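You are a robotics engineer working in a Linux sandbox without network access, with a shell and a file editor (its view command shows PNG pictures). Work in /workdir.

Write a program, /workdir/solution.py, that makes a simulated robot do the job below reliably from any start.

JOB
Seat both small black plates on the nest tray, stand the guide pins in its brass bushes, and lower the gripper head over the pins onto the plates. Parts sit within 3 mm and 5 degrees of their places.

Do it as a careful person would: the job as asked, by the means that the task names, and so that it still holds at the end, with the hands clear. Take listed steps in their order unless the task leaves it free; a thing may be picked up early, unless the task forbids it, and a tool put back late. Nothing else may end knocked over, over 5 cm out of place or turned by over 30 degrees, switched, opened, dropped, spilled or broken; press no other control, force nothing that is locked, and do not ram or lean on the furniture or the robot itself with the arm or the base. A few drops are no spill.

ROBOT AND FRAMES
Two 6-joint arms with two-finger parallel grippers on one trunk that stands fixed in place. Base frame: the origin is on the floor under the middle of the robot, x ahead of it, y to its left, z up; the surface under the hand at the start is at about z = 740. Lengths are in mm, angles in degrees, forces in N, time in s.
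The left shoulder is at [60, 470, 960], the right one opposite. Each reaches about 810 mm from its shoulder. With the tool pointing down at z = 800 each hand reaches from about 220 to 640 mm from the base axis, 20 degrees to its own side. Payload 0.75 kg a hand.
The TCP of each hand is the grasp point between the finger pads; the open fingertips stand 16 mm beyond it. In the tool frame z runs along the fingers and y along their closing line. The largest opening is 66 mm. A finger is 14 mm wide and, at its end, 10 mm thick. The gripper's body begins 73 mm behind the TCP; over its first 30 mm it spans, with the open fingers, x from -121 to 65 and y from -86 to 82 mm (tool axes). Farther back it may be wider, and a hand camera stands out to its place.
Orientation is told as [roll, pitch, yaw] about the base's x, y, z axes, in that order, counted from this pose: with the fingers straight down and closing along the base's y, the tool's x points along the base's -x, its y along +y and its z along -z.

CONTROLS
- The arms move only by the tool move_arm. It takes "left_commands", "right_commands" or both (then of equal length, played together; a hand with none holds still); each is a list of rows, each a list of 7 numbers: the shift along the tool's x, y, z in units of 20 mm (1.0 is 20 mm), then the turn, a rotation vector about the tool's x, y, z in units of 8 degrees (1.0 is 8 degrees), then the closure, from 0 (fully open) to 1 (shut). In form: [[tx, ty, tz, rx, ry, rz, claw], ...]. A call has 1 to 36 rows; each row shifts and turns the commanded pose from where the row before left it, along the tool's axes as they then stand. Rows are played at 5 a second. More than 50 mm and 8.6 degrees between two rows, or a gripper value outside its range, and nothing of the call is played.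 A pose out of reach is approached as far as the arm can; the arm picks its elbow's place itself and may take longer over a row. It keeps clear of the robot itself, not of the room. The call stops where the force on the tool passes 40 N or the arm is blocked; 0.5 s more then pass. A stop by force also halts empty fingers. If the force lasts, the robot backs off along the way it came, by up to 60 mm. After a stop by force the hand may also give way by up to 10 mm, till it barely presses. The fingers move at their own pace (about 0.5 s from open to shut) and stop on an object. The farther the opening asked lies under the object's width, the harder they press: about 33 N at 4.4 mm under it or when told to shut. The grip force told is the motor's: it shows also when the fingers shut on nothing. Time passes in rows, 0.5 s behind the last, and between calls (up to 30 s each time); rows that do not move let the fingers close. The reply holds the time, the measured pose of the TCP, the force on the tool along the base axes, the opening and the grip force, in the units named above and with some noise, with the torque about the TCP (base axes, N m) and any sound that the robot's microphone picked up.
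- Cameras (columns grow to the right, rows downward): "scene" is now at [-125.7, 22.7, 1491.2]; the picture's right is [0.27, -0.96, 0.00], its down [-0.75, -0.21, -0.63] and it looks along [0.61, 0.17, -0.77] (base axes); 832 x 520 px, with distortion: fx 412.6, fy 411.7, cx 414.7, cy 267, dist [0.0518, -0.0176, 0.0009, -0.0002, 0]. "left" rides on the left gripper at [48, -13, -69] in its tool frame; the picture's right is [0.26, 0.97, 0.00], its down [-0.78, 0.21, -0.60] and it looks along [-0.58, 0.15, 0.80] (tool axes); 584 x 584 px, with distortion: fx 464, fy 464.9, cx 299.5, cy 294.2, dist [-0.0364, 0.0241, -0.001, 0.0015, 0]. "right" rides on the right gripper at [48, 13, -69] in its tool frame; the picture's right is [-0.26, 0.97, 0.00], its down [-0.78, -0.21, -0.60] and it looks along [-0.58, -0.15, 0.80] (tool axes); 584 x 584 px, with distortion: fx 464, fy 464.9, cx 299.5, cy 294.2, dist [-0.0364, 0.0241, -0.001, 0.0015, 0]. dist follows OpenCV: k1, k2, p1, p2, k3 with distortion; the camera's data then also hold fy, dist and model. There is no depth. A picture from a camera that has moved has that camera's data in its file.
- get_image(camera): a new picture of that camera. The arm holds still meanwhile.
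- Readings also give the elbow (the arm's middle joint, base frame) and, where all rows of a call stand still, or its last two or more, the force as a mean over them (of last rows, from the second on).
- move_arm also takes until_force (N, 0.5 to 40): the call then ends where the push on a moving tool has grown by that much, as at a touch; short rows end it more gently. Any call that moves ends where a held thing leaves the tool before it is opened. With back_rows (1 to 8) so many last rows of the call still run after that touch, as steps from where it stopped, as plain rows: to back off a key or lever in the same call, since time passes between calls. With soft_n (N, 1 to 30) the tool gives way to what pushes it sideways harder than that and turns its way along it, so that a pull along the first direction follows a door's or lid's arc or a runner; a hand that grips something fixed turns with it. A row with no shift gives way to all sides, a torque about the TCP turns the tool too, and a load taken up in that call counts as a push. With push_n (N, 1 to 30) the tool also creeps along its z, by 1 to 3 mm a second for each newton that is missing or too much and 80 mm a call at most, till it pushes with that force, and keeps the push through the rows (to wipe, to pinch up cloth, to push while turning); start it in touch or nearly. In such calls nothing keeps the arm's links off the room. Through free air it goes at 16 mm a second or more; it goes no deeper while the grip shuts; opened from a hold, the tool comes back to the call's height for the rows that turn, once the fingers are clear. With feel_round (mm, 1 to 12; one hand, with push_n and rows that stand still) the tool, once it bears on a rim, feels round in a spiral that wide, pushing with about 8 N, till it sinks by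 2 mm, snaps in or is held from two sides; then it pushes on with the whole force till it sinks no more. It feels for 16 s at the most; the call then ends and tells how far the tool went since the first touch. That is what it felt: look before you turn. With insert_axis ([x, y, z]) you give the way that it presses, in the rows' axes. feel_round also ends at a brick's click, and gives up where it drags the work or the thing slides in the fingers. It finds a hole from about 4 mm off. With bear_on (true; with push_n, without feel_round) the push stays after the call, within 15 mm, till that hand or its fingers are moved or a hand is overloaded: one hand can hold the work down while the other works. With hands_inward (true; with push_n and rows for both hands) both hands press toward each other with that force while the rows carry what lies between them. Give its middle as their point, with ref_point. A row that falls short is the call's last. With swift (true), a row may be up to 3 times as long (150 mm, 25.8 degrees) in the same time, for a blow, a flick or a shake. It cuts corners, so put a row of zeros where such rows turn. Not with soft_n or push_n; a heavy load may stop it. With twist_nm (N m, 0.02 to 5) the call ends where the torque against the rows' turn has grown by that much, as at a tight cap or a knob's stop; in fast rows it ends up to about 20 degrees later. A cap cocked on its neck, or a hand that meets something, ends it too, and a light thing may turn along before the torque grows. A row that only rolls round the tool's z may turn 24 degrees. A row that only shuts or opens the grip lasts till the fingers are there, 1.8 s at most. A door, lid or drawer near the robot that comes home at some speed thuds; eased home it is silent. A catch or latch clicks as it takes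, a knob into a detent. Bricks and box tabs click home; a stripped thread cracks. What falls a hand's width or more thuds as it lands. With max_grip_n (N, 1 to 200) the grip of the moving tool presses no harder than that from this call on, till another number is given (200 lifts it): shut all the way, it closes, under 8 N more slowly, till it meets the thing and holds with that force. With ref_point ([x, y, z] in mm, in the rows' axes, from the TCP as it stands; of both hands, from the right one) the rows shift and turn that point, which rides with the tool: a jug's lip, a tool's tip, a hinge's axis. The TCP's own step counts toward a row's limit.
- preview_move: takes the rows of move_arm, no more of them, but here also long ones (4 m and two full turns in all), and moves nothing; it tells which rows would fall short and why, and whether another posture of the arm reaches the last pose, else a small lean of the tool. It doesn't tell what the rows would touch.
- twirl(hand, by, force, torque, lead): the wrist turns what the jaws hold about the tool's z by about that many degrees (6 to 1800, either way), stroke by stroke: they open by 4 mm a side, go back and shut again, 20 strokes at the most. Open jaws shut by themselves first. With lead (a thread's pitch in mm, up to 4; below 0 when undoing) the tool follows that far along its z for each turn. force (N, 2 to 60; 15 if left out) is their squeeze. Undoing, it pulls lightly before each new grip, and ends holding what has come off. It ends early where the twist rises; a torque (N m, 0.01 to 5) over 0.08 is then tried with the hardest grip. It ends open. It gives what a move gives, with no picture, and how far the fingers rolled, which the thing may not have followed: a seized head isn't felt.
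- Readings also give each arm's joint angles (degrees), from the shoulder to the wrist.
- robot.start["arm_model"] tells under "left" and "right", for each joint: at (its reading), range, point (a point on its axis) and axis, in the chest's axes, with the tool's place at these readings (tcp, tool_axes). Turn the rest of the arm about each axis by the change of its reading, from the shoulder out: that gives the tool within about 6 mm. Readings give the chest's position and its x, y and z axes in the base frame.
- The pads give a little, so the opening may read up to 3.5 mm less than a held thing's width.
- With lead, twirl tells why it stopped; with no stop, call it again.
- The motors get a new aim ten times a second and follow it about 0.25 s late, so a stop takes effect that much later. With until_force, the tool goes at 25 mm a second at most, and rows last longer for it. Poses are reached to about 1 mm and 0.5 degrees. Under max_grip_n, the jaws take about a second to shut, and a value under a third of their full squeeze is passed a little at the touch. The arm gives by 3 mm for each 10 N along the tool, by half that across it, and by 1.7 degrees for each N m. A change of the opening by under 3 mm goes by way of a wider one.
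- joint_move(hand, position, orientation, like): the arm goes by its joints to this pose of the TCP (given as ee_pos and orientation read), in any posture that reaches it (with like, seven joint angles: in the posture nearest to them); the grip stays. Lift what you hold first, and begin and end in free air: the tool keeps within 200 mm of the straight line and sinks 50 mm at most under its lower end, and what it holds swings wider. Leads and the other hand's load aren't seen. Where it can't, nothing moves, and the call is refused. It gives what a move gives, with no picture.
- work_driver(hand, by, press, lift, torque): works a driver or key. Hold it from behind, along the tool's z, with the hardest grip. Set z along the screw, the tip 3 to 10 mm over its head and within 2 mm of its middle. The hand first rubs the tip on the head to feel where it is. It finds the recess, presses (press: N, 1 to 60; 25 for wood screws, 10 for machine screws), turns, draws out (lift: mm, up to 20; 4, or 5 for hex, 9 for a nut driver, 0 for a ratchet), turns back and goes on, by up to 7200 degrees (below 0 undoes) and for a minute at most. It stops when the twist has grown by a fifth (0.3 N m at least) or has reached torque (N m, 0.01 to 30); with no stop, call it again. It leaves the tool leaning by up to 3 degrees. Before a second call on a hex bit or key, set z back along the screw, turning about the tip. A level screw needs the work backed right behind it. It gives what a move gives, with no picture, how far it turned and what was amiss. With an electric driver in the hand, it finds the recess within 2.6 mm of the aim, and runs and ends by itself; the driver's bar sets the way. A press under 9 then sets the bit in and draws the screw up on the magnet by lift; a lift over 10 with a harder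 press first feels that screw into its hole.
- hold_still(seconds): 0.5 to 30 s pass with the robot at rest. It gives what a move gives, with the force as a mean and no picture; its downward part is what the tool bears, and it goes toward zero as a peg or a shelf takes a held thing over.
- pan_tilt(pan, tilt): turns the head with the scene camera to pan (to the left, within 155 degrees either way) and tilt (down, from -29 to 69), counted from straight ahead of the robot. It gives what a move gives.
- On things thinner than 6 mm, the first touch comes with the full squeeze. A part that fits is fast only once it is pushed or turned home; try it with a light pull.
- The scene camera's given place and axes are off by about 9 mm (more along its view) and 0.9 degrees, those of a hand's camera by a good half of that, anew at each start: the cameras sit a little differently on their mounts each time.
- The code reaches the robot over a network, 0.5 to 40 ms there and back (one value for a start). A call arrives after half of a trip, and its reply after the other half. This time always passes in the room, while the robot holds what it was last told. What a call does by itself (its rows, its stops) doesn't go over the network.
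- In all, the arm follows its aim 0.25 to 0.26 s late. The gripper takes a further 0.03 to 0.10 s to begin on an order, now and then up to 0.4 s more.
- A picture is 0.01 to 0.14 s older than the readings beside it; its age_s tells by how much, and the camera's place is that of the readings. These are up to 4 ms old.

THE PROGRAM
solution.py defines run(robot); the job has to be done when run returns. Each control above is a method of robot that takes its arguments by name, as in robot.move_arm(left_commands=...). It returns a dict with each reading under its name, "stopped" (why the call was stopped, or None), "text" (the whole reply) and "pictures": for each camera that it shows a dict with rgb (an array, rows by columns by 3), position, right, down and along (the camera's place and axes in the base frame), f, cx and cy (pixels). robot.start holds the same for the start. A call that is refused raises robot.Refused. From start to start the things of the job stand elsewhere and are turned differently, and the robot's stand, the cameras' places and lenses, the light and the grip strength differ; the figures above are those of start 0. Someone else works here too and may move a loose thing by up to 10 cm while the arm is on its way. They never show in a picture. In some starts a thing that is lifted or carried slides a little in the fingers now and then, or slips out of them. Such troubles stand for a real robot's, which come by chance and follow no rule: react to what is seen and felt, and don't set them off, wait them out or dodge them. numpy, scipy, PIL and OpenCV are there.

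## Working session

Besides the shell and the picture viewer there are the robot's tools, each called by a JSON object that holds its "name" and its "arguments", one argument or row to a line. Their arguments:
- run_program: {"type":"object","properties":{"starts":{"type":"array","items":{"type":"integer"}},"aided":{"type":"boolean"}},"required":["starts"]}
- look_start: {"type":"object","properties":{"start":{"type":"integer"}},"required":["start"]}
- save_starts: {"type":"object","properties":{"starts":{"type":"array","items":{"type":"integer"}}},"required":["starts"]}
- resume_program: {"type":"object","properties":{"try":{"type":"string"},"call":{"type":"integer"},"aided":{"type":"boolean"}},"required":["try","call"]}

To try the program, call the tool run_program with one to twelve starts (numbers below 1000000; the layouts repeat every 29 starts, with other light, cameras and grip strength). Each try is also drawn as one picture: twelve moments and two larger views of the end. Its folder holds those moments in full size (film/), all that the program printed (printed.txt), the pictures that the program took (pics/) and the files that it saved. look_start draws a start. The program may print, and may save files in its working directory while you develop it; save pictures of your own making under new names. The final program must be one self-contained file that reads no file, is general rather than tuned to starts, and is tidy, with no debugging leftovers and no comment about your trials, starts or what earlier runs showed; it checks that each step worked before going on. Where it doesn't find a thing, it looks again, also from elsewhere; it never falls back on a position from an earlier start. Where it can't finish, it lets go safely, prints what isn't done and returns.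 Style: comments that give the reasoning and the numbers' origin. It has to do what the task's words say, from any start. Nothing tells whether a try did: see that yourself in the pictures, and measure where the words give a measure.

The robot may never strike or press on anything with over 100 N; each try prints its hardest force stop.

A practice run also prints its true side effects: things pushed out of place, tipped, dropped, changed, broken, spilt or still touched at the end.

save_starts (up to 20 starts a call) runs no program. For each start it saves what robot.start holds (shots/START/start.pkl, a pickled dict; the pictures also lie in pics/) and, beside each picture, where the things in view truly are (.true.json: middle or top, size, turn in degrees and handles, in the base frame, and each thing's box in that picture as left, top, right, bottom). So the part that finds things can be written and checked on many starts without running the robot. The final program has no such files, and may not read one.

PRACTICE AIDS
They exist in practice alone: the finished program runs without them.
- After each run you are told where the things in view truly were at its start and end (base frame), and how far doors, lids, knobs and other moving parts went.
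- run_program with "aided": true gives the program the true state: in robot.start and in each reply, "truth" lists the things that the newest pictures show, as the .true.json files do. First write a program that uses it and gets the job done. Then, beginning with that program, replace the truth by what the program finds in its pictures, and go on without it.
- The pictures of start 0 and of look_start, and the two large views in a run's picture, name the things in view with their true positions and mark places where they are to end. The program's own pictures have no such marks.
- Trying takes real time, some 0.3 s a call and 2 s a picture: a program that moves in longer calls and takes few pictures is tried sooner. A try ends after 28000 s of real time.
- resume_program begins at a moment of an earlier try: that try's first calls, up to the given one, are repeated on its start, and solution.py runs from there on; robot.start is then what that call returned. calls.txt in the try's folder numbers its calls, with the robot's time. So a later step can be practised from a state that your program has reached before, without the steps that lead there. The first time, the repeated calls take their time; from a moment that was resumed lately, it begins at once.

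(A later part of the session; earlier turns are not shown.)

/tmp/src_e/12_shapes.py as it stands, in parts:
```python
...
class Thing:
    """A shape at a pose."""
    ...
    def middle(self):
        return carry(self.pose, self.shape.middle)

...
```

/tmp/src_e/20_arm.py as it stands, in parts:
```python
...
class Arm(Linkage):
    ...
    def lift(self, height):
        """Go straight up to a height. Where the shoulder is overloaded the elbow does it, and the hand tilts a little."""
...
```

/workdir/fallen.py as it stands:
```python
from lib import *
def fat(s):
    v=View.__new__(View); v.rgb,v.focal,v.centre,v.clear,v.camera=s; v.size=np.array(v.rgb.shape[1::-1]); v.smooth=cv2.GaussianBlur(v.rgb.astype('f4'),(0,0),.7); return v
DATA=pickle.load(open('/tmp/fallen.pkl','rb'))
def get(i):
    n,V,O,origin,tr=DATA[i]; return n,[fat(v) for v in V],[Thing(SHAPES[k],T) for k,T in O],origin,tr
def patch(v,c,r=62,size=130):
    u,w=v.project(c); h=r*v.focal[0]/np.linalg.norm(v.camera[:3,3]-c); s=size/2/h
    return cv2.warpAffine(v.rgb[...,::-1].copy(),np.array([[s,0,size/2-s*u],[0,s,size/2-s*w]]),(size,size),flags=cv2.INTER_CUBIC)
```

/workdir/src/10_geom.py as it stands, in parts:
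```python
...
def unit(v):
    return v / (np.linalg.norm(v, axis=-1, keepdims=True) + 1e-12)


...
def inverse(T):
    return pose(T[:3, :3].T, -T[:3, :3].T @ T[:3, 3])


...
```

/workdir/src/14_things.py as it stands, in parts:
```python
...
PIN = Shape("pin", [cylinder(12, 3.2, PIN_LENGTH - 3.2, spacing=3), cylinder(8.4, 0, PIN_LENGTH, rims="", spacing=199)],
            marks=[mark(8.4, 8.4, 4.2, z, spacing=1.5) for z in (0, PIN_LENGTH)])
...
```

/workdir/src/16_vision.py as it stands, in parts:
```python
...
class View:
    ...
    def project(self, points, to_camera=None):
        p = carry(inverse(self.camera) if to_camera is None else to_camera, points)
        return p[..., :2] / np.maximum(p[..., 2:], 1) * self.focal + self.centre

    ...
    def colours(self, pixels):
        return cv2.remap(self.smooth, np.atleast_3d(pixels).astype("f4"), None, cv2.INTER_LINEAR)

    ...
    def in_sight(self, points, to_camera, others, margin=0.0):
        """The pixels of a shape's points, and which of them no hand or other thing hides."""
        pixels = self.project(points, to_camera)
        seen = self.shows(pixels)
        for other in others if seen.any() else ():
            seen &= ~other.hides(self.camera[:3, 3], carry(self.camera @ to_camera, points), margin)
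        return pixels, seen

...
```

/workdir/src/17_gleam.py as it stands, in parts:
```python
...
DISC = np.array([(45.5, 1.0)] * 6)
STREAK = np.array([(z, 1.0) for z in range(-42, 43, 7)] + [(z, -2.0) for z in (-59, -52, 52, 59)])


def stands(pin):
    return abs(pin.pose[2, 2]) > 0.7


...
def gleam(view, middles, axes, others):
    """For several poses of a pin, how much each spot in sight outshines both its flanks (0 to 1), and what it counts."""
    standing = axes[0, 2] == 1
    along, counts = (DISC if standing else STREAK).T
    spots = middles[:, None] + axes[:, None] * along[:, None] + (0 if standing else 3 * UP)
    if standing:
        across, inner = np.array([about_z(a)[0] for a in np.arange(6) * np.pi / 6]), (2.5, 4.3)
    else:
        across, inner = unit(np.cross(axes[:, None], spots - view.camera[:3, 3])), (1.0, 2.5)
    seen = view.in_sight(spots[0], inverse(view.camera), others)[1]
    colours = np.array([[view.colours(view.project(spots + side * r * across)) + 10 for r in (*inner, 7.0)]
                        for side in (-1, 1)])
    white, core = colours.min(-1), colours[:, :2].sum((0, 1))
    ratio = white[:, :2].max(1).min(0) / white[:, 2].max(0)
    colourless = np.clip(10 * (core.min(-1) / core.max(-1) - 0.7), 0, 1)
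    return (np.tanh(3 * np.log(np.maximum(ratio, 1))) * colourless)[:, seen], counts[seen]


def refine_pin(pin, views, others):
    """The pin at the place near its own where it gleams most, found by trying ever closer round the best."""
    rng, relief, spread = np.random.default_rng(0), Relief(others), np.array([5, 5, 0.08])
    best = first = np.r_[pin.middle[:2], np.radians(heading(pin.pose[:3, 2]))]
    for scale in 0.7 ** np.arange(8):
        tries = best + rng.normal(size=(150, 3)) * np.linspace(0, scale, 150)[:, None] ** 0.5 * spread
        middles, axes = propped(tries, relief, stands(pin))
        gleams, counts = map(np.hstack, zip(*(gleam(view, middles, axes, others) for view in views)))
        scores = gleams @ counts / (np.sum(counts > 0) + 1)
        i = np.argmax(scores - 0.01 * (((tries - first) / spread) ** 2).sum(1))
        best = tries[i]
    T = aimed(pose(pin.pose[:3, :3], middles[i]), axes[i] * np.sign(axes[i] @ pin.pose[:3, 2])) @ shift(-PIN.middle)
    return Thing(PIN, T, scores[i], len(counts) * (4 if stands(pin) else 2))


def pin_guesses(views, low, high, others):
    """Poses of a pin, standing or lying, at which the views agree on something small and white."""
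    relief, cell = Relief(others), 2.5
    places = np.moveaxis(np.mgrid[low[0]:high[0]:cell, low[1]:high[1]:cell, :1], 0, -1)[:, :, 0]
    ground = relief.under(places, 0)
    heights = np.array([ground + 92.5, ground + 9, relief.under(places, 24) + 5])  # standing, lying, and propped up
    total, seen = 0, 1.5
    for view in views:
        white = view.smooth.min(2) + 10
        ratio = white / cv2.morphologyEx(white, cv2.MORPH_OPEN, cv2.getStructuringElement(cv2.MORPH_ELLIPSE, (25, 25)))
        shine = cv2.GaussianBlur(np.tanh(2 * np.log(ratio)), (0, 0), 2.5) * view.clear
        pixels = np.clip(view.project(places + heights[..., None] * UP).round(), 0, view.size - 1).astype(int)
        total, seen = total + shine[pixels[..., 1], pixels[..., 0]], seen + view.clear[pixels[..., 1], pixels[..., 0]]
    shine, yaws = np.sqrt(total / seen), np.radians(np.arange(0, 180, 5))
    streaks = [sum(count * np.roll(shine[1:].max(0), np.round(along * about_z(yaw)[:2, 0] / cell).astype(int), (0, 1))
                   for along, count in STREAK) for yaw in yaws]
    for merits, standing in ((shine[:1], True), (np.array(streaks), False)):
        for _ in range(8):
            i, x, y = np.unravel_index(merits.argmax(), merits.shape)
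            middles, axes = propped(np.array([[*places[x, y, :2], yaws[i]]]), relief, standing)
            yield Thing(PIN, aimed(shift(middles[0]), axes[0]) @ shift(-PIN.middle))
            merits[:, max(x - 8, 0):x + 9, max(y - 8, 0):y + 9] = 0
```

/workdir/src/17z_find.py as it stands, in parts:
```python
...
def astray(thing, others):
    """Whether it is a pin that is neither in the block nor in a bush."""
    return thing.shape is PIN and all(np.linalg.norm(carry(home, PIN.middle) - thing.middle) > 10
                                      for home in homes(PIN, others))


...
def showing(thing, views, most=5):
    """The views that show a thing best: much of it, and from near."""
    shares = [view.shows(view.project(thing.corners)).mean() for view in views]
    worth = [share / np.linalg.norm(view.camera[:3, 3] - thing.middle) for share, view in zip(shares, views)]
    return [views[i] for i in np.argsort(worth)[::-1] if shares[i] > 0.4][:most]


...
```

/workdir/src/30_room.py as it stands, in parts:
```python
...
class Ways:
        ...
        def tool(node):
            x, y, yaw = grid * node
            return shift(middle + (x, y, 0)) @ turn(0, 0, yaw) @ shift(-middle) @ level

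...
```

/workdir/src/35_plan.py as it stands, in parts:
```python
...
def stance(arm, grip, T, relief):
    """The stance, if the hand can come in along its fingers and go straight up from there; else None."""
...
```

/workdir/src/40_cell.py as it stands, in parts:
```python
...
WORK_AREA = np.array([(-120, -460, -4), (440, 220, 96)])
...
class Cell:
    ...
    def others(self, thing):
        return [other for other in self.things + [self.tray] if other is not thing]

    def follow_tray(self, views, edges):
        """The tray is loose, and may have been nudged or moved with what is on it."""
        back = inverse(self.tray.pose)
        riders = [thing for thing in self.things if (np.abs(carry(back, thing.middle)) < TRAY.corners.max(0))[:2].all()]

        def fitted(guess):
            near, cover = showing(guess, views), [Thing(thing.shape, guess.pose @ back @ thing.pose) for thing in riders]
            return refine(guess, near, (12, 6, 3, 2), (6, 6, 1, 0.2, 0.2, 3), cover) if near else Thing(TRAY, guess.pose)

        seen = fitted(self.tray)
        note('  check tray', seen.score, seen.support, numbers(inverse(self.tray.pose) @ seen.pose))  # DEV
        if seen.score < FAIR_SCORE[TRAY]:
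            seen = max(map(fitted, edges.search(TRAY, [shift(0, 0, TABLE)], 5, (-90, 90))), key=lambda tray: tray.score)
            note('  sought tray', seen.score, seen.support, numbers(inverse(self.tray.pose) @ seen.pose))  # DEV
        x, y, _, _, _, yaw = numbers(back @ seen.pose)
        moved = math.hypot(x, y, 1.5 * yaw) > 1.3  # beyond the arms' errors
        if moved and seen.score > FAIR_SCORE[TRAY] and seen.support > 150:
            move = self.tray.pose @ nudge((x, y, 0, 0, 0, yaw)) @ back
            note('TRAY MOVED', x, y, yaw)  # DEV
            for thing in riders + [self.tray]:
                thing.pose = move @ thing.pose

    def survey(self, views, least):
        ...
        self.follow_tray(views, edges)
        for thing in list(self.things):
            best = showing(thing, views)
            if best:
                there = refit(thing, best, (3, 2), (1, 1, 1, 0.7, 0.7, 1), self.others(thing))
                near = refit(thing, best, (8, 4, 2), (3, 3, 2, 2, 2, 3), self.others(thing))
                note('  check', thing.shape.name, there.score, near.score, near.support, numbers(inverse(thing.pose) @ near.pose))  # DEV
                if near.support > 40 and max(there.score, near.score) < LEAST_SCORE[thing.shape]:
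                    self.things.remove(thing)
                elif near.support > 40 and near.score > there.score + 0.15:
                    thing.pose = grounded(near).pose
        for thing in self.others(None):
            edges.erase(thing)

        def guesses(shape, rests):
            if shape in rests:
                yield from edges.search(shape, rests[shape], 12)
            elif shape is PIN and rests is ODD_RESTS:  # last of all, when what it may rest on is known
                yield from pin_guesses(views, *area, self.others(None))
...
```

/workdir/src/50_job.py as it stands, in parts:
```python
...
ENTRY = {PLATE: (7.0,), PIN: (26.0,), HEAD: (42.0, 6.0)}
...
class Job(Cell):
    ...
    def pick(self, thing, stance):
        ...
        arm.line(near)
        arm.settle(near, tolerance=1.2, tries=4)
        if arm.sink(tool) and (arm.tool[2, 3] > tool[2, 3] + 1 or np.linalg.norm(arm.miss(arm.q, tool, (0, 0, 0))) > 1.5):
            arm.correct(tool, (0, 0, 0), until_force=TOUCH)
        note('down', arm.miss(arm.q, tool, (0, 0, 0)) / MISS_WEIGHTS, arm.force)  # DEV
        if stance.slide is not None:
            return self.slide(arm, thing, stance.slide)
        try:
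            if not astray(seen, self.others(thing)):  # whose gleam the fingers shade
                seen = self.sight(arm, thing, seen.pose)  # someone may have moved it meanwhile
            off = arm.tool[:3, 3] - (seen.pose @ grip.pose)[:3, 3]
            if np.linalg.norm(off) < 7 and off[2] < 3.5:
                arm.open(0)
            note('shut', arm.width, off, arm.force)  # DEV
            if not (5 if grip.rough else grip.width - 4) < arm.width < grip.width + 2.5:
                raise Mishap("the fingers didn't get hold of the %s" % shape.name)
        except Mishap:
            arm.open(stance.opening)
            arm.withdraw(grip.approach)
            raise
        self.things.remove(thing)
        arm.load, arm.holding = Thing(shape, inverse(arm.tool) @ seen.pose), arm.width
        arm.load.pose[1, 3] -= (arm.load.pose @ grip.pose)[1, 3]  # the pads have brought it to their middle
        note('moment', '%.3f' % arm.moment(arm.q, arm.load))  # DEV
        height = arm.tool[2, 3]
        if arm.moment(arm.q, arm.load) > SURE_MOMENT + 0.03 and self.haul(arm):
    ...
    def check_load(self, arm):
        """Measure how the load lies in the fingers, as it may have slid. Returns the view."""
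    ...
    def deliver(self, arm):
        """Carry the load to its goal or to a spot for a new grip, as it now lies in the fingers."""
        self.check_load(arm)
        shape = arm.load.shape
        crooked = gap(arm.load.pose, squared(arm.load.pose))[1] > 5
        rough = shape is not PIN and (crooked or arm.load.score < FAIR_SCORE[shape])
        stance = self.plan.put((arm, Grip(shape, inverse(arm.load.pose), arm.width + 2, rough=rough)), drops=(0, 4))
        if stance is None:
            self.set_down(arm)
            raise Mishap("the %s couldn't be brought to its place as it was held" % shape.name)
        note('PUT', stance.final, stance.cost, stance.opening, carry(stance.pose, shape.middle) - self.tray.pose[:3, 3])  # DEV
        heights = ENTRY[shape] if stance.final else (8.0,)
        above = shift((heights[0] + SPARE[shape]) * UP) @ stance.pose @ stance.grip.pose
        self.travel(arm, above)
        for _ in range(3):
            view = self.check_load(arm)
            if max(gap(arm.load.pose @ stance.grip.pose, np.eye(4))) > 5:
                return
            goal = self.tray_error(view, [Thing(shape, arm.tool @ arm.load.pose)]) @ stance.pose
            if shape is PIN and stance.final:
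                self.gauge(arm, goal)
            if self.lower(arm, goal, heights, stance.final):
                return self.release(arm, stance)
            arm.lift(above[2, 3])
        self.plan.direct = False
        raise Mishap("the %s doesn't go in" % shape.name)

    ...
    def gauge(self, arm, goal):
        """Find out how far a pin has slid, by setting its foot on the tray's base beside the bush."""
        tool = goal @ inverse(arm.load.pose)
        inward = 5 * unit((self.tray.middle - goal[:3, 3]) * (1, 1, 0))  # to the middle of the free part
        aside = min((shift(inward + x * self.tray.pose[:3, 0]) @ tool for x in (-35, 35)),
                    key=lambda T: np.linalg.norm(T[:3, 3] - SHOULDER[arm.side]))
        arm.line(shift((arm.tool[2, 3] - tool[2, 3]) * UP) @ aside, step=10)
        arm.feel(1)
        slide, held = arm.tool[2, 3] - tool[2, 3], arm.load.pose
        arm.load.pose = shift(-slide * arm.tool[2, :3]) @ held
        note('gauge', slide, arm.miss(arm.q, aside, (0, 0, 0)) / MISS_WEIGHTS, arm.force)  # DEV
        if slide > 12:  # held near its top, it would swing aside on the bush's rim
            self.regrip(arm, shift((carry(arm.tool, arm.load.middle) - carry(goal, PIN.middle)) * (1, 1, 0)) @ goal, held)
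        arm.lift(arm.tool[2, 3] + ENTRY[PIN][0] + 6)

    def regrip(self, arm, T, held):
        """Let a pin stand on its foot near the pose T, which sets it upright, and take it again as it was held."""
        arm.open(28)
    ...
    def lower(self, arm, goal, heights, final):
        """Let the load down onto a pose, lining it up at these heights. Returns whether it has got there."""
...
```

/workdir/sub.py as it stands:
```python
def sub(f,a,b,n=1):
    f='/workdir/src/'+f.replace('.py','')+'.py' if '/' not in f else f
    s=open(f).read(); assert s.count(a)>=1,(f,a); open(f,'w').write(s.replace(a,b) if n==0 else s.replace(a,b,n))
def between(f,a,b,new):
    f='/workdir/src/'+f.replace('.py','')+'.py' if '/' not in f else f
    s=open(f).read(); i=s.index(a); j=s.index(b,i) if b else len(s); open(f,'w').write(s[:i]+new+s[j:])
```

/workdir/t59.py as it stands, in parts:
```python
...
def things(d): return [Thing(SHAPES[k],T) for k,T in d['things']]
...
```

```bash
cd /workdir && cat > /tmp/e.py <<'EOF'
from sub import *
sub('17_gleam','''[(z, -2.0) for z in (-59, -52, 52, 59)])
''','''[(z, -2.0) for z in (-59, -52, 52, 59)])
SHADE = 260.0  # up to this x a pin mirrors the robot's deck instead, and is black
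''')
sub('17_gleam','''"""For several poses of a pin, how much each spot in sight outshines both its flanks (0 to 1), and what it counts."""''',
'''"""For several poses of a pin, how much each spot in sight stands out from both flanks (0 to 1), and what it counts."""''')
sub('17_gleam','''    ratio = white[:, :2].max(1).min(0) / white[:, 2].max(0)
''','''    ratio = white[:, :2].max(1).min(0) / white[:, 2].max(0)
    if not standing:
        black = colours[:, 2].max(-1).min(0) / colours[:, 0].max((0, -1))
        ratio = np.where(spots[..., 0] < SHADE, np.maximum(ratio, black), ratio)
''')
sub('17_gleam','''def refine_pin(''','''def speckle(view, middle, axis, others):
    """By how many grey levels a lying pin's gleam flickers along it: a list of one number, or empty if it is hidden."""
    spots = middle + np.outer(np.arange(-40, 41, 1.5), axis)
    seen = view.in_sight(spots, inverse(view.camera), others)[1] & (spots[:, 0] > SHADE - 10)
    across = unit(np.cross(axis, spots - view.camera[:3, 3]))
    grey = view.colours(view.project(spots + np.multiply.outer(np.linspace(-3, 3, 5), across))).mean(-1)[:, seen]
    return [np.median(np.abs(np.diff(grey, 2)).max(0))] if seen.sum() > 10 else []


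def refine_pin(''')
sub('17_gleam','''    return Thing(PIN, T, scores[i], len(counts)''','''    # A mirror flickers by about 10 grey levels. A rib or a mat's border may gleam as much but is even, and print is harsher.
    flicker = [] if stands(pin) else sum((speckle(view, middles[i], axes[i], others) for view in views), [])
    trust = np.interp(np.median(flicker), (2.5, 4.5, 20, 35), (0.4, 1, 1, 0.4)) if flicker else 1
    return Thing(PIN, T, trust * scores[i], len(counts)''')
sub('17_gleam','''    streaks = [sum(count * np.roll(shine[1:].max(0), ''','''    lying = np.where(places[..., 0] < SHADE - 10, 0.3, shine[1:].max(0))  # in the shade it tells nothing either way
    streaks = [sum(count * np.roll(lying, ''')
sub('17_gleam','for _ in range(8):\n            i, x, y','for _ in range(8 if standing else 14):\n            i, x, y')

sub('50_job','''            if shape is PIN and stance.final:
                self.gauge(arm, goal)
            if self.lower(arm, goal, heights, stance.final):
''','''            ready = self.gauge(arm, goal) if shape is PIN and stance.final else True
            if ready and self.lower(arm, goal, heights, stance.final):
''')
sub('50_job','''        for _ in range(3):
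            view = self.check_load(arm)''','''        for _ in range(5 if shape is PIN else 3):
            view = self.check_load(arm)''')
sub('50_job','''"""Find out how far a pin has slid, by setting its foot on the tray's base beside the bush."""''',
'''"""Find out how far a pin has slid, by setting its foot on the tray's base beside the bush.

        Returns False if it had to be gripped anew, as that grip has yet to be gauged.
        """''')
sub('50_job','''goal, held)
        arm.lift(arm.tool[2, 3] + ENTRY[PIN][0] + 6)
''','''goal, held)
            return False
        arm.lift(arm.tool[2, 3] + ENTRY[PIN][0] + 6)
        return True
''')
sub('50_job','''        try:
            if not astray(seen, self.others(thing)):  # whose gleam the fingers shade
                seen =''','''        try:
            unseen = astray(seen, self.others(thing))  # the fingers shade such a pin's gleam
            if not unseen:
                seen =''')
sub('50_job','''< grip.width + 2.5:
                raise''','''< grip.width + 2.5:
                if unseen:
                    self.doubt(thing)
                raise''')
sub('50_job','''            self.things.remove(thing)
            self.doubted.append(thing)
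''','''            self.doubt(thing)
''')
sub('40_cell','''    def follow_tray(''','''    def doubt(self, thing):
        self.things.remove(thing)
        self.doubted.append(thing)

    def follow_tray(''')
EOF
PYTHONPATH=.:$PYTHONPATH python /tmp/e.py && cat > t111.py <<'EOF'
from fallen import *
import multiprocessing as mp
def one(i):
    n,V,O,origin,tr=get(i); out=[]
    for k,g in enumerate(list(pin_guesses(V,*(origin+WORK_AREA),O))[8:]):
        near=showing(g,V)
        if near:
            f=refine_pin(g,near,O); d=min([np.linalg.norm(c-f.middle) for c,t in tr],default=99)
            if f.score>0.42: out.append('%s#%d %s %.2f/%d'%('TRUE%.0f'%d if d<15 else 'g',k,f.middle.round().astype(int),f.score,f.support))
    return '%d %s: '%(i,n)+'; '.join(out)
if __name__=='__main__':
    with mp.Pool(2) as p: print(*p.map(one,range(len(DATA)),1),sep='\n')
EOF
time python t111.py
```

```text
0 39.30: TRUE1#0 [439 231 746] 0.94/170; TRUE3#2 [ 287 -145  746] 0.74/150; g#12 [422 228 746] 0.68/150
1 39.32: 
2 39.35: 
3 39.41: g#0 [ 337 -164  762] 0.43/158
4 39.46: TRUE1#0 [400  63 746] 0.97/170; TRUE3#2 [325  77 760] 0.98/170; g#6 [305  78 760] 0.78/170; g#8 [405  87 746] 0.64/170; g#9 [397  45 746] 0.76/164
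5 39.28: TRUE7#0 [434 126 746] 0.84/170; g#6 [429  75 757] 0.47/170; g#8 [519  -2 767] 0.45/170; g#12 [747 159 781] 0.70/94
6 39.33: TRUE1#0 [359  29 746] 0.86/170; g#3 [336  24 766] 0.53/170; TRUE8#4 [350   0 746] 0.91/140
7 50.1019: g#1 [284 207 767] 0.55/102; TRUE3#10 [253 210 758] 0.88/102
8 50.1019: 
9 50.1019: 
10 40.30: g#0 [310  99 777] 0.91/102; g#3 [289 136 777] 0.55/96; g#7 [316  87 777] 0.68/102
11 40.32: TRUE1#0 [458 180 746] 0.94/96; g#1 [524  53 762] 0.47/76; g#2 [ 562 -137  767] 0.44/34; g#8 [441 202 754] 0.55/102; g#9 [469 162 755] 0.70/102
12 40.32: g#0 [443 -36 746] 0.91/102; g#6 [461 -45 746] 0.62/90; g#7 [424 -26 746] 0.65/102
13 40.35: g#1 [ 340 -128  765] 0.66/42
14 40.35: TRUE2#0 [395 -16 757] 0.90/102; g#7 [538 198 837] 0.45/26; g#9 [379  15 768] 0.49/102
15 40.35: TRUE2#0 [395 -21 756] 0.91/102; g#1 [386   3 763] 0.59/102
real	2m14.022s
user	2m28.940s
sys	0m3.667s
```

```bash
cd /workdir && md5sum solution.py /tmp/final_v1.py && ls && wc -l src/* && cat final.sh build.sh
```

```text
b8ba2abc85e3c5e8a5bd3163e0da506b  solution.py
b8ba2abc85e3c5e8a5bd3163e0da506b  /tmp/final_v1.py
T5.pkl
T5b.pkl
__pycache__
ba.pkl
base.py
build.sh
cal8.pkl
crop.py
dev.py
ev.py
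exp_band.py
exp_close.py
exp_data.py
exp_drop.py
exp_feel.py
exp_fine.py
exp_first.py
exp_flip.py
exp_hand.py
exp_lift.py
exp_lying.py
exp_noise.py
exp_pins.py
exp_slide.py
exp_stress.py
exp_survey.py
exp_touch.py
exp_wired.py
fallen.py
final.sh
fitshape.py
grid.py
kin.py
lg.sh
lib.py
mont.py
pics
pv.py
replay.py
resume_tail.py
rs.sh
runs
shots
show.py
sight.pkl
smoke.py
solution.py
src
start0
sub.py
t1.py
t10.py
t100.py
t101.py
t102.py
t103.py
t104.py
t105.py
t106.py
t107.py
t108.py
t109.py
t11.py
t110.py
t111.py
t12.py
t13.py
t14.py
t15.py
t16.py
t17.py
t18.py
t19.py
t2.py
t20.py
t21.py
t22.py
t23.py
t24.py
t25.py
t26.py
t27.py
t28.py
t29.py
t3.py
t30.py
t31.py
t32.py
t33.py
t34.py
t35.py
t36.py
t37.py
t38.py
t39.py
t4.py
t40.py
t41.py
t42.py
t43.py
t44.py
t45.py
t46.py
t47.py
t48.py
t49.py
t5.py
t50.py
t51.py
t52.py
t53.py
t54.py
t55.py
t56.py
t57.py
t58.py
t59.py
t6.py
t60.py
t61.py
t62.py
t63.py
t64.py
t65.py
t66.py
t67.py
t68.py
t69.py
t7.py
t70.py
t71.py
t72.py
t73.py
t74.py
t75.py
t76.py
t77.py
t78.py
t8.py
t80.py
t81.py
t82.py
t83.py
t84.py
t85.py
t86.py
t87.py
t88.py
t89.py
t9.py
t90.py
t91.py
t92.py
t93.py
t94.py
t95.py
t96.py
t97.py
t98.py
t99.py
top.py
truth.pkl
v
vis0.py
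   107 src/10_geom.py
   144 src/12_shapes.py
    54 src/14_things.py
   256 src/16_vision.py
    98 src/17_gleam.py
    86 src/17z_find.py
    50 src/18_hand.py
    73 src/19_linkage.py
   186 src/20_arm.py
   171 src/30_room.py
   266 src/35_plan.py
   288 src/40_cell.py
   438 src/50_job.py
    41 src/dev_rec.py
  2258 total
#!/bin/bash
# final.sh -> solution.py without any dev lines
cat src/[0-9]*.py | grep -v '# DEV$' > solution.py
#!/bin/bash
# build.sh [extra files]  -> solution.py with dev tail
cat src/[0-9]*.py "$@" src/dev_rec.py > solution.py
```

```bash
cd /workdir && cat src/17_gleam*
```

```text
# ---------------------------------------------------------------- pins that lie about

# A pin mirrors what is round it, so away from the block and the bushes its outline hardly shows.
# But what faces upward mirrors the ceiling: a white disc on a pin that stands, a streak along one that lies.
# These are spots along its axis and what each counts. Unlike a rib or a mat's border, the streak ends with the pin.
DISC = np.array([(45.5, 1.0)] * 6)
STREAK = np.array([(z, 1.0) for z in range(-42, 43, 7)] + [(z, -2.0) for z in (-59, -52, 52, 59)])
SHADE = 260.0  # up to this x a pin mirrors the robot's deck instead, and is black


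def stands(pin):
    return abs(pin.pose[2, 2]) > 0.7


def propped(places, relief, standing):
    """The middles and axes of pins at these places (x, y, heading) when they rest on what is under them."""
    middles, level = places * (1, 1, 0), np.c_[np.cos(places[:, 2]), np.sin(places[:, 2]), np.zeros(len(places))]
    if standing:
        return middles + np.outer(relief.under(middles, 0) + PIN_LENGTH / 2, UP), level * 0 + UP
    along, slopes = np.linspace(-44, 44, 23), np.linspace(-0.6, 0.6, 61)
    ground = relief.under(middles[:, None] + level[:, None] * along[:, None], 0) + 6
    heights = (ground[:, None] - np.outer(slopes, along)).max(2)  # it takes the slope at which its middle is lowest
    return middles + np.outer(heights.min(1), UP), unit(level + np.outer(slopes[heights.argmin(1)], UP))


def gleam(view, middles, axes, others):
    """For several poses of a pin, how much each spot in sight stands out from both flanks (0 to 1), and what it counts."""
    standing = axes[0, 2] == 1
    along, counts = (DISC if standing else STREAK).T
    spots = middles[:, None] + axes[:, None] * along[:, None] + (0 if standing else 3 * UP)
    if standing:
        across, inner = np.array([about_z(a)[0] for a in np.arange(6) * np.pi / 6]), (2.5, 4.3)
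    else:
        across, inner = unit(np.cross(axes[:, None], spots - view.camera[:3, 3])), (1.0, 2.5)
    seen = view.in_sight(spots[0], inverse(view.camera), others)[1]
    colours = np.array([[view.colours(view.project(spots + side * r * across)) + 10 for r in (*inner, 7.0)]
                        for side in (-1, 1)])
    white, core = colours.min(-1), colours[:, :2].sum((0, 1))
    ratio = white[:, :2].max(1).min(0) / white[:, 2].max(0)
    if not standing:
        black = colours[:, 2].max(-1).min(0) / colours[:, 0].max((0, -1))
        ratio = np.where(spots[..., 0] < SHADE, np.maximum(ratio, black), ratio)
    colourless = np.clip(10 * (core.min(-1) / core.max(-1) - 0.7), 0, 1)
    return (np.tanh(3 * np.log(np.maximum(ratio, 1))) * colourless)[:, seen], counts[seen]


def speckle(view, middle, axis, others):
    """By how many grey levels a lying pin's gleam flickers along it: a list of one number, or empty if it is hidden."""
    spots = middle + np.outer(np.arange(-40, 41, 1.5), axis)
    seen = view.in_sight(spots, inverse(view.camera), others)[1] & (spots[:, 0] > SHADE - 10)
    across = unit(np.cross(axis, spots - view.camera[:3, 3]))
    grey = view.colours(view.project(spots + np.multiply.outer(np.linspace(-3, 3, 5), across))).mean(-1)[:, seen]
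    return [np.median(np.abs(np.diff(grey, 2)).max(0))] if seen.sum() > 10 else []


def refine_pin(pin, views, others):
    """The pin at the place near its own where it gleams most, found by trying ever closer round the best."""
    rng, relief, spread = np.random.default_rng(0), Relief(others), np.array([5, 5, 0.08])
    best = first = np.r_[pin.middle[:2], np.radians(heading(pin.pose[:3, 2]))]
    for scale in 0.7 ** np.arange(8):
        tries = best + rng.normal(size=(150, 3)) * np.linspace(0, scale, 150)[:, None] ** 0.5 * spread
        middles, axes = propped(tries, relief, stands(pin))
        gleams, counts = map(np.hstack, zip(*(gleam(view, middles, axes, others) for view in views)))
        scores = gleams @ counts / (np.sum(counts > 0) + 1)
        i = np.argmax(scores - 0.01 * (((tries - first) / spread) ** 2).sum(1))
        best = tries[i]
    T = aimed(pose(pin.pose[:3, :3], middles[i]), axes[i] * np.sign(axes[i] @ pin.pose[:3, 2])) @ shift(-PIN.middle)
    # A mirror flickers by about 10 grey levels. A rib or a mat's border may gleam as much but is even, and print is harsher.
    flicker = [] if stands(pin) else sum((speckle(view, middles[i], axes[i], others) for view in views), [])
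    trust = np.interp(np.median(flicker), (2.5, 4.5, 20, 35), (0.4, 1, 1, 0.4)) if flicker else 1
    return Thing(PIN, T, trust * scores[i], len(counts) * (4 if stands(pin) else 2))


def pin_guesses(views, low, high, others):
    """Poses of a pin, standing or lying, at which the views agree on something small and white."""
    relief, cell = Relief(others), 2.5
    places = np.moveaxis(np.mgrid[low[0]:high[0]:cell, low[1]:high[1]:cell, :1], 0, -1)[:, :, 0]
    ground = relief.under(places, 0)
    heights = np.array([ground + 92.5, ground + 9, relief.under(places, 24) + 5])  # standing, lying, and propped up
    total, seen = 0, 1.5
    for view in views:
        white = view.smooth.min(2) + 10
        ratio = white / cv2.morphologyEx(white, cv2.MORPH_OPEN, cv2.getStructuringElement(cv2.MORPH_ELLIPSE, (25, 25)))
        shine = cv2.GaussianBlur(np.tanh(2 * np.log(ratio)), (0, 0), 2.5) * view.clear
        pixels = np.clip(view.project(places + heights[..., None] * UP).round(), 0, view.size - 1).astype(int)
        total, seen = total + shine[pixels[..., 1], pixels[..., 0]], seen + view.clear[pixels[..., 1], pixels[..., 0]]
    shine, yaws = np.sqrt(total / seen), np.radians(np.arange(0, 180, 5))
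    lying = np.where(places[..., 0] < SHADE - 10, 0.3, shine[1:].max(0))  # in the shade it tells nothing either way
    streaks = [sum(count * np.roll(lying, np.round(along * about_z(yaw)[:2, 0] / cell).astype(int), (0, 1))
                   for along, count in STREAK) for yaw in yaws]
    for merits, standing in ((shine[:1], True), (np.array(streaks), False)):
        for _ in range(8 if standing else 14):
            i, x, y = np.unravel_index(merits.argmax(), merits.shape)
            middles, axes = propped(np.array([[*places[x, y, :2], yaws[i]]]), relief, standing)
            yield Thing(PIN, aimed(shift(middles[0]), axes[0]) @ shift(-PIN.middle))
            merits[:, max(x - 8, 0):x + 9, max(y - 8, 0):y + 9] = 0
```

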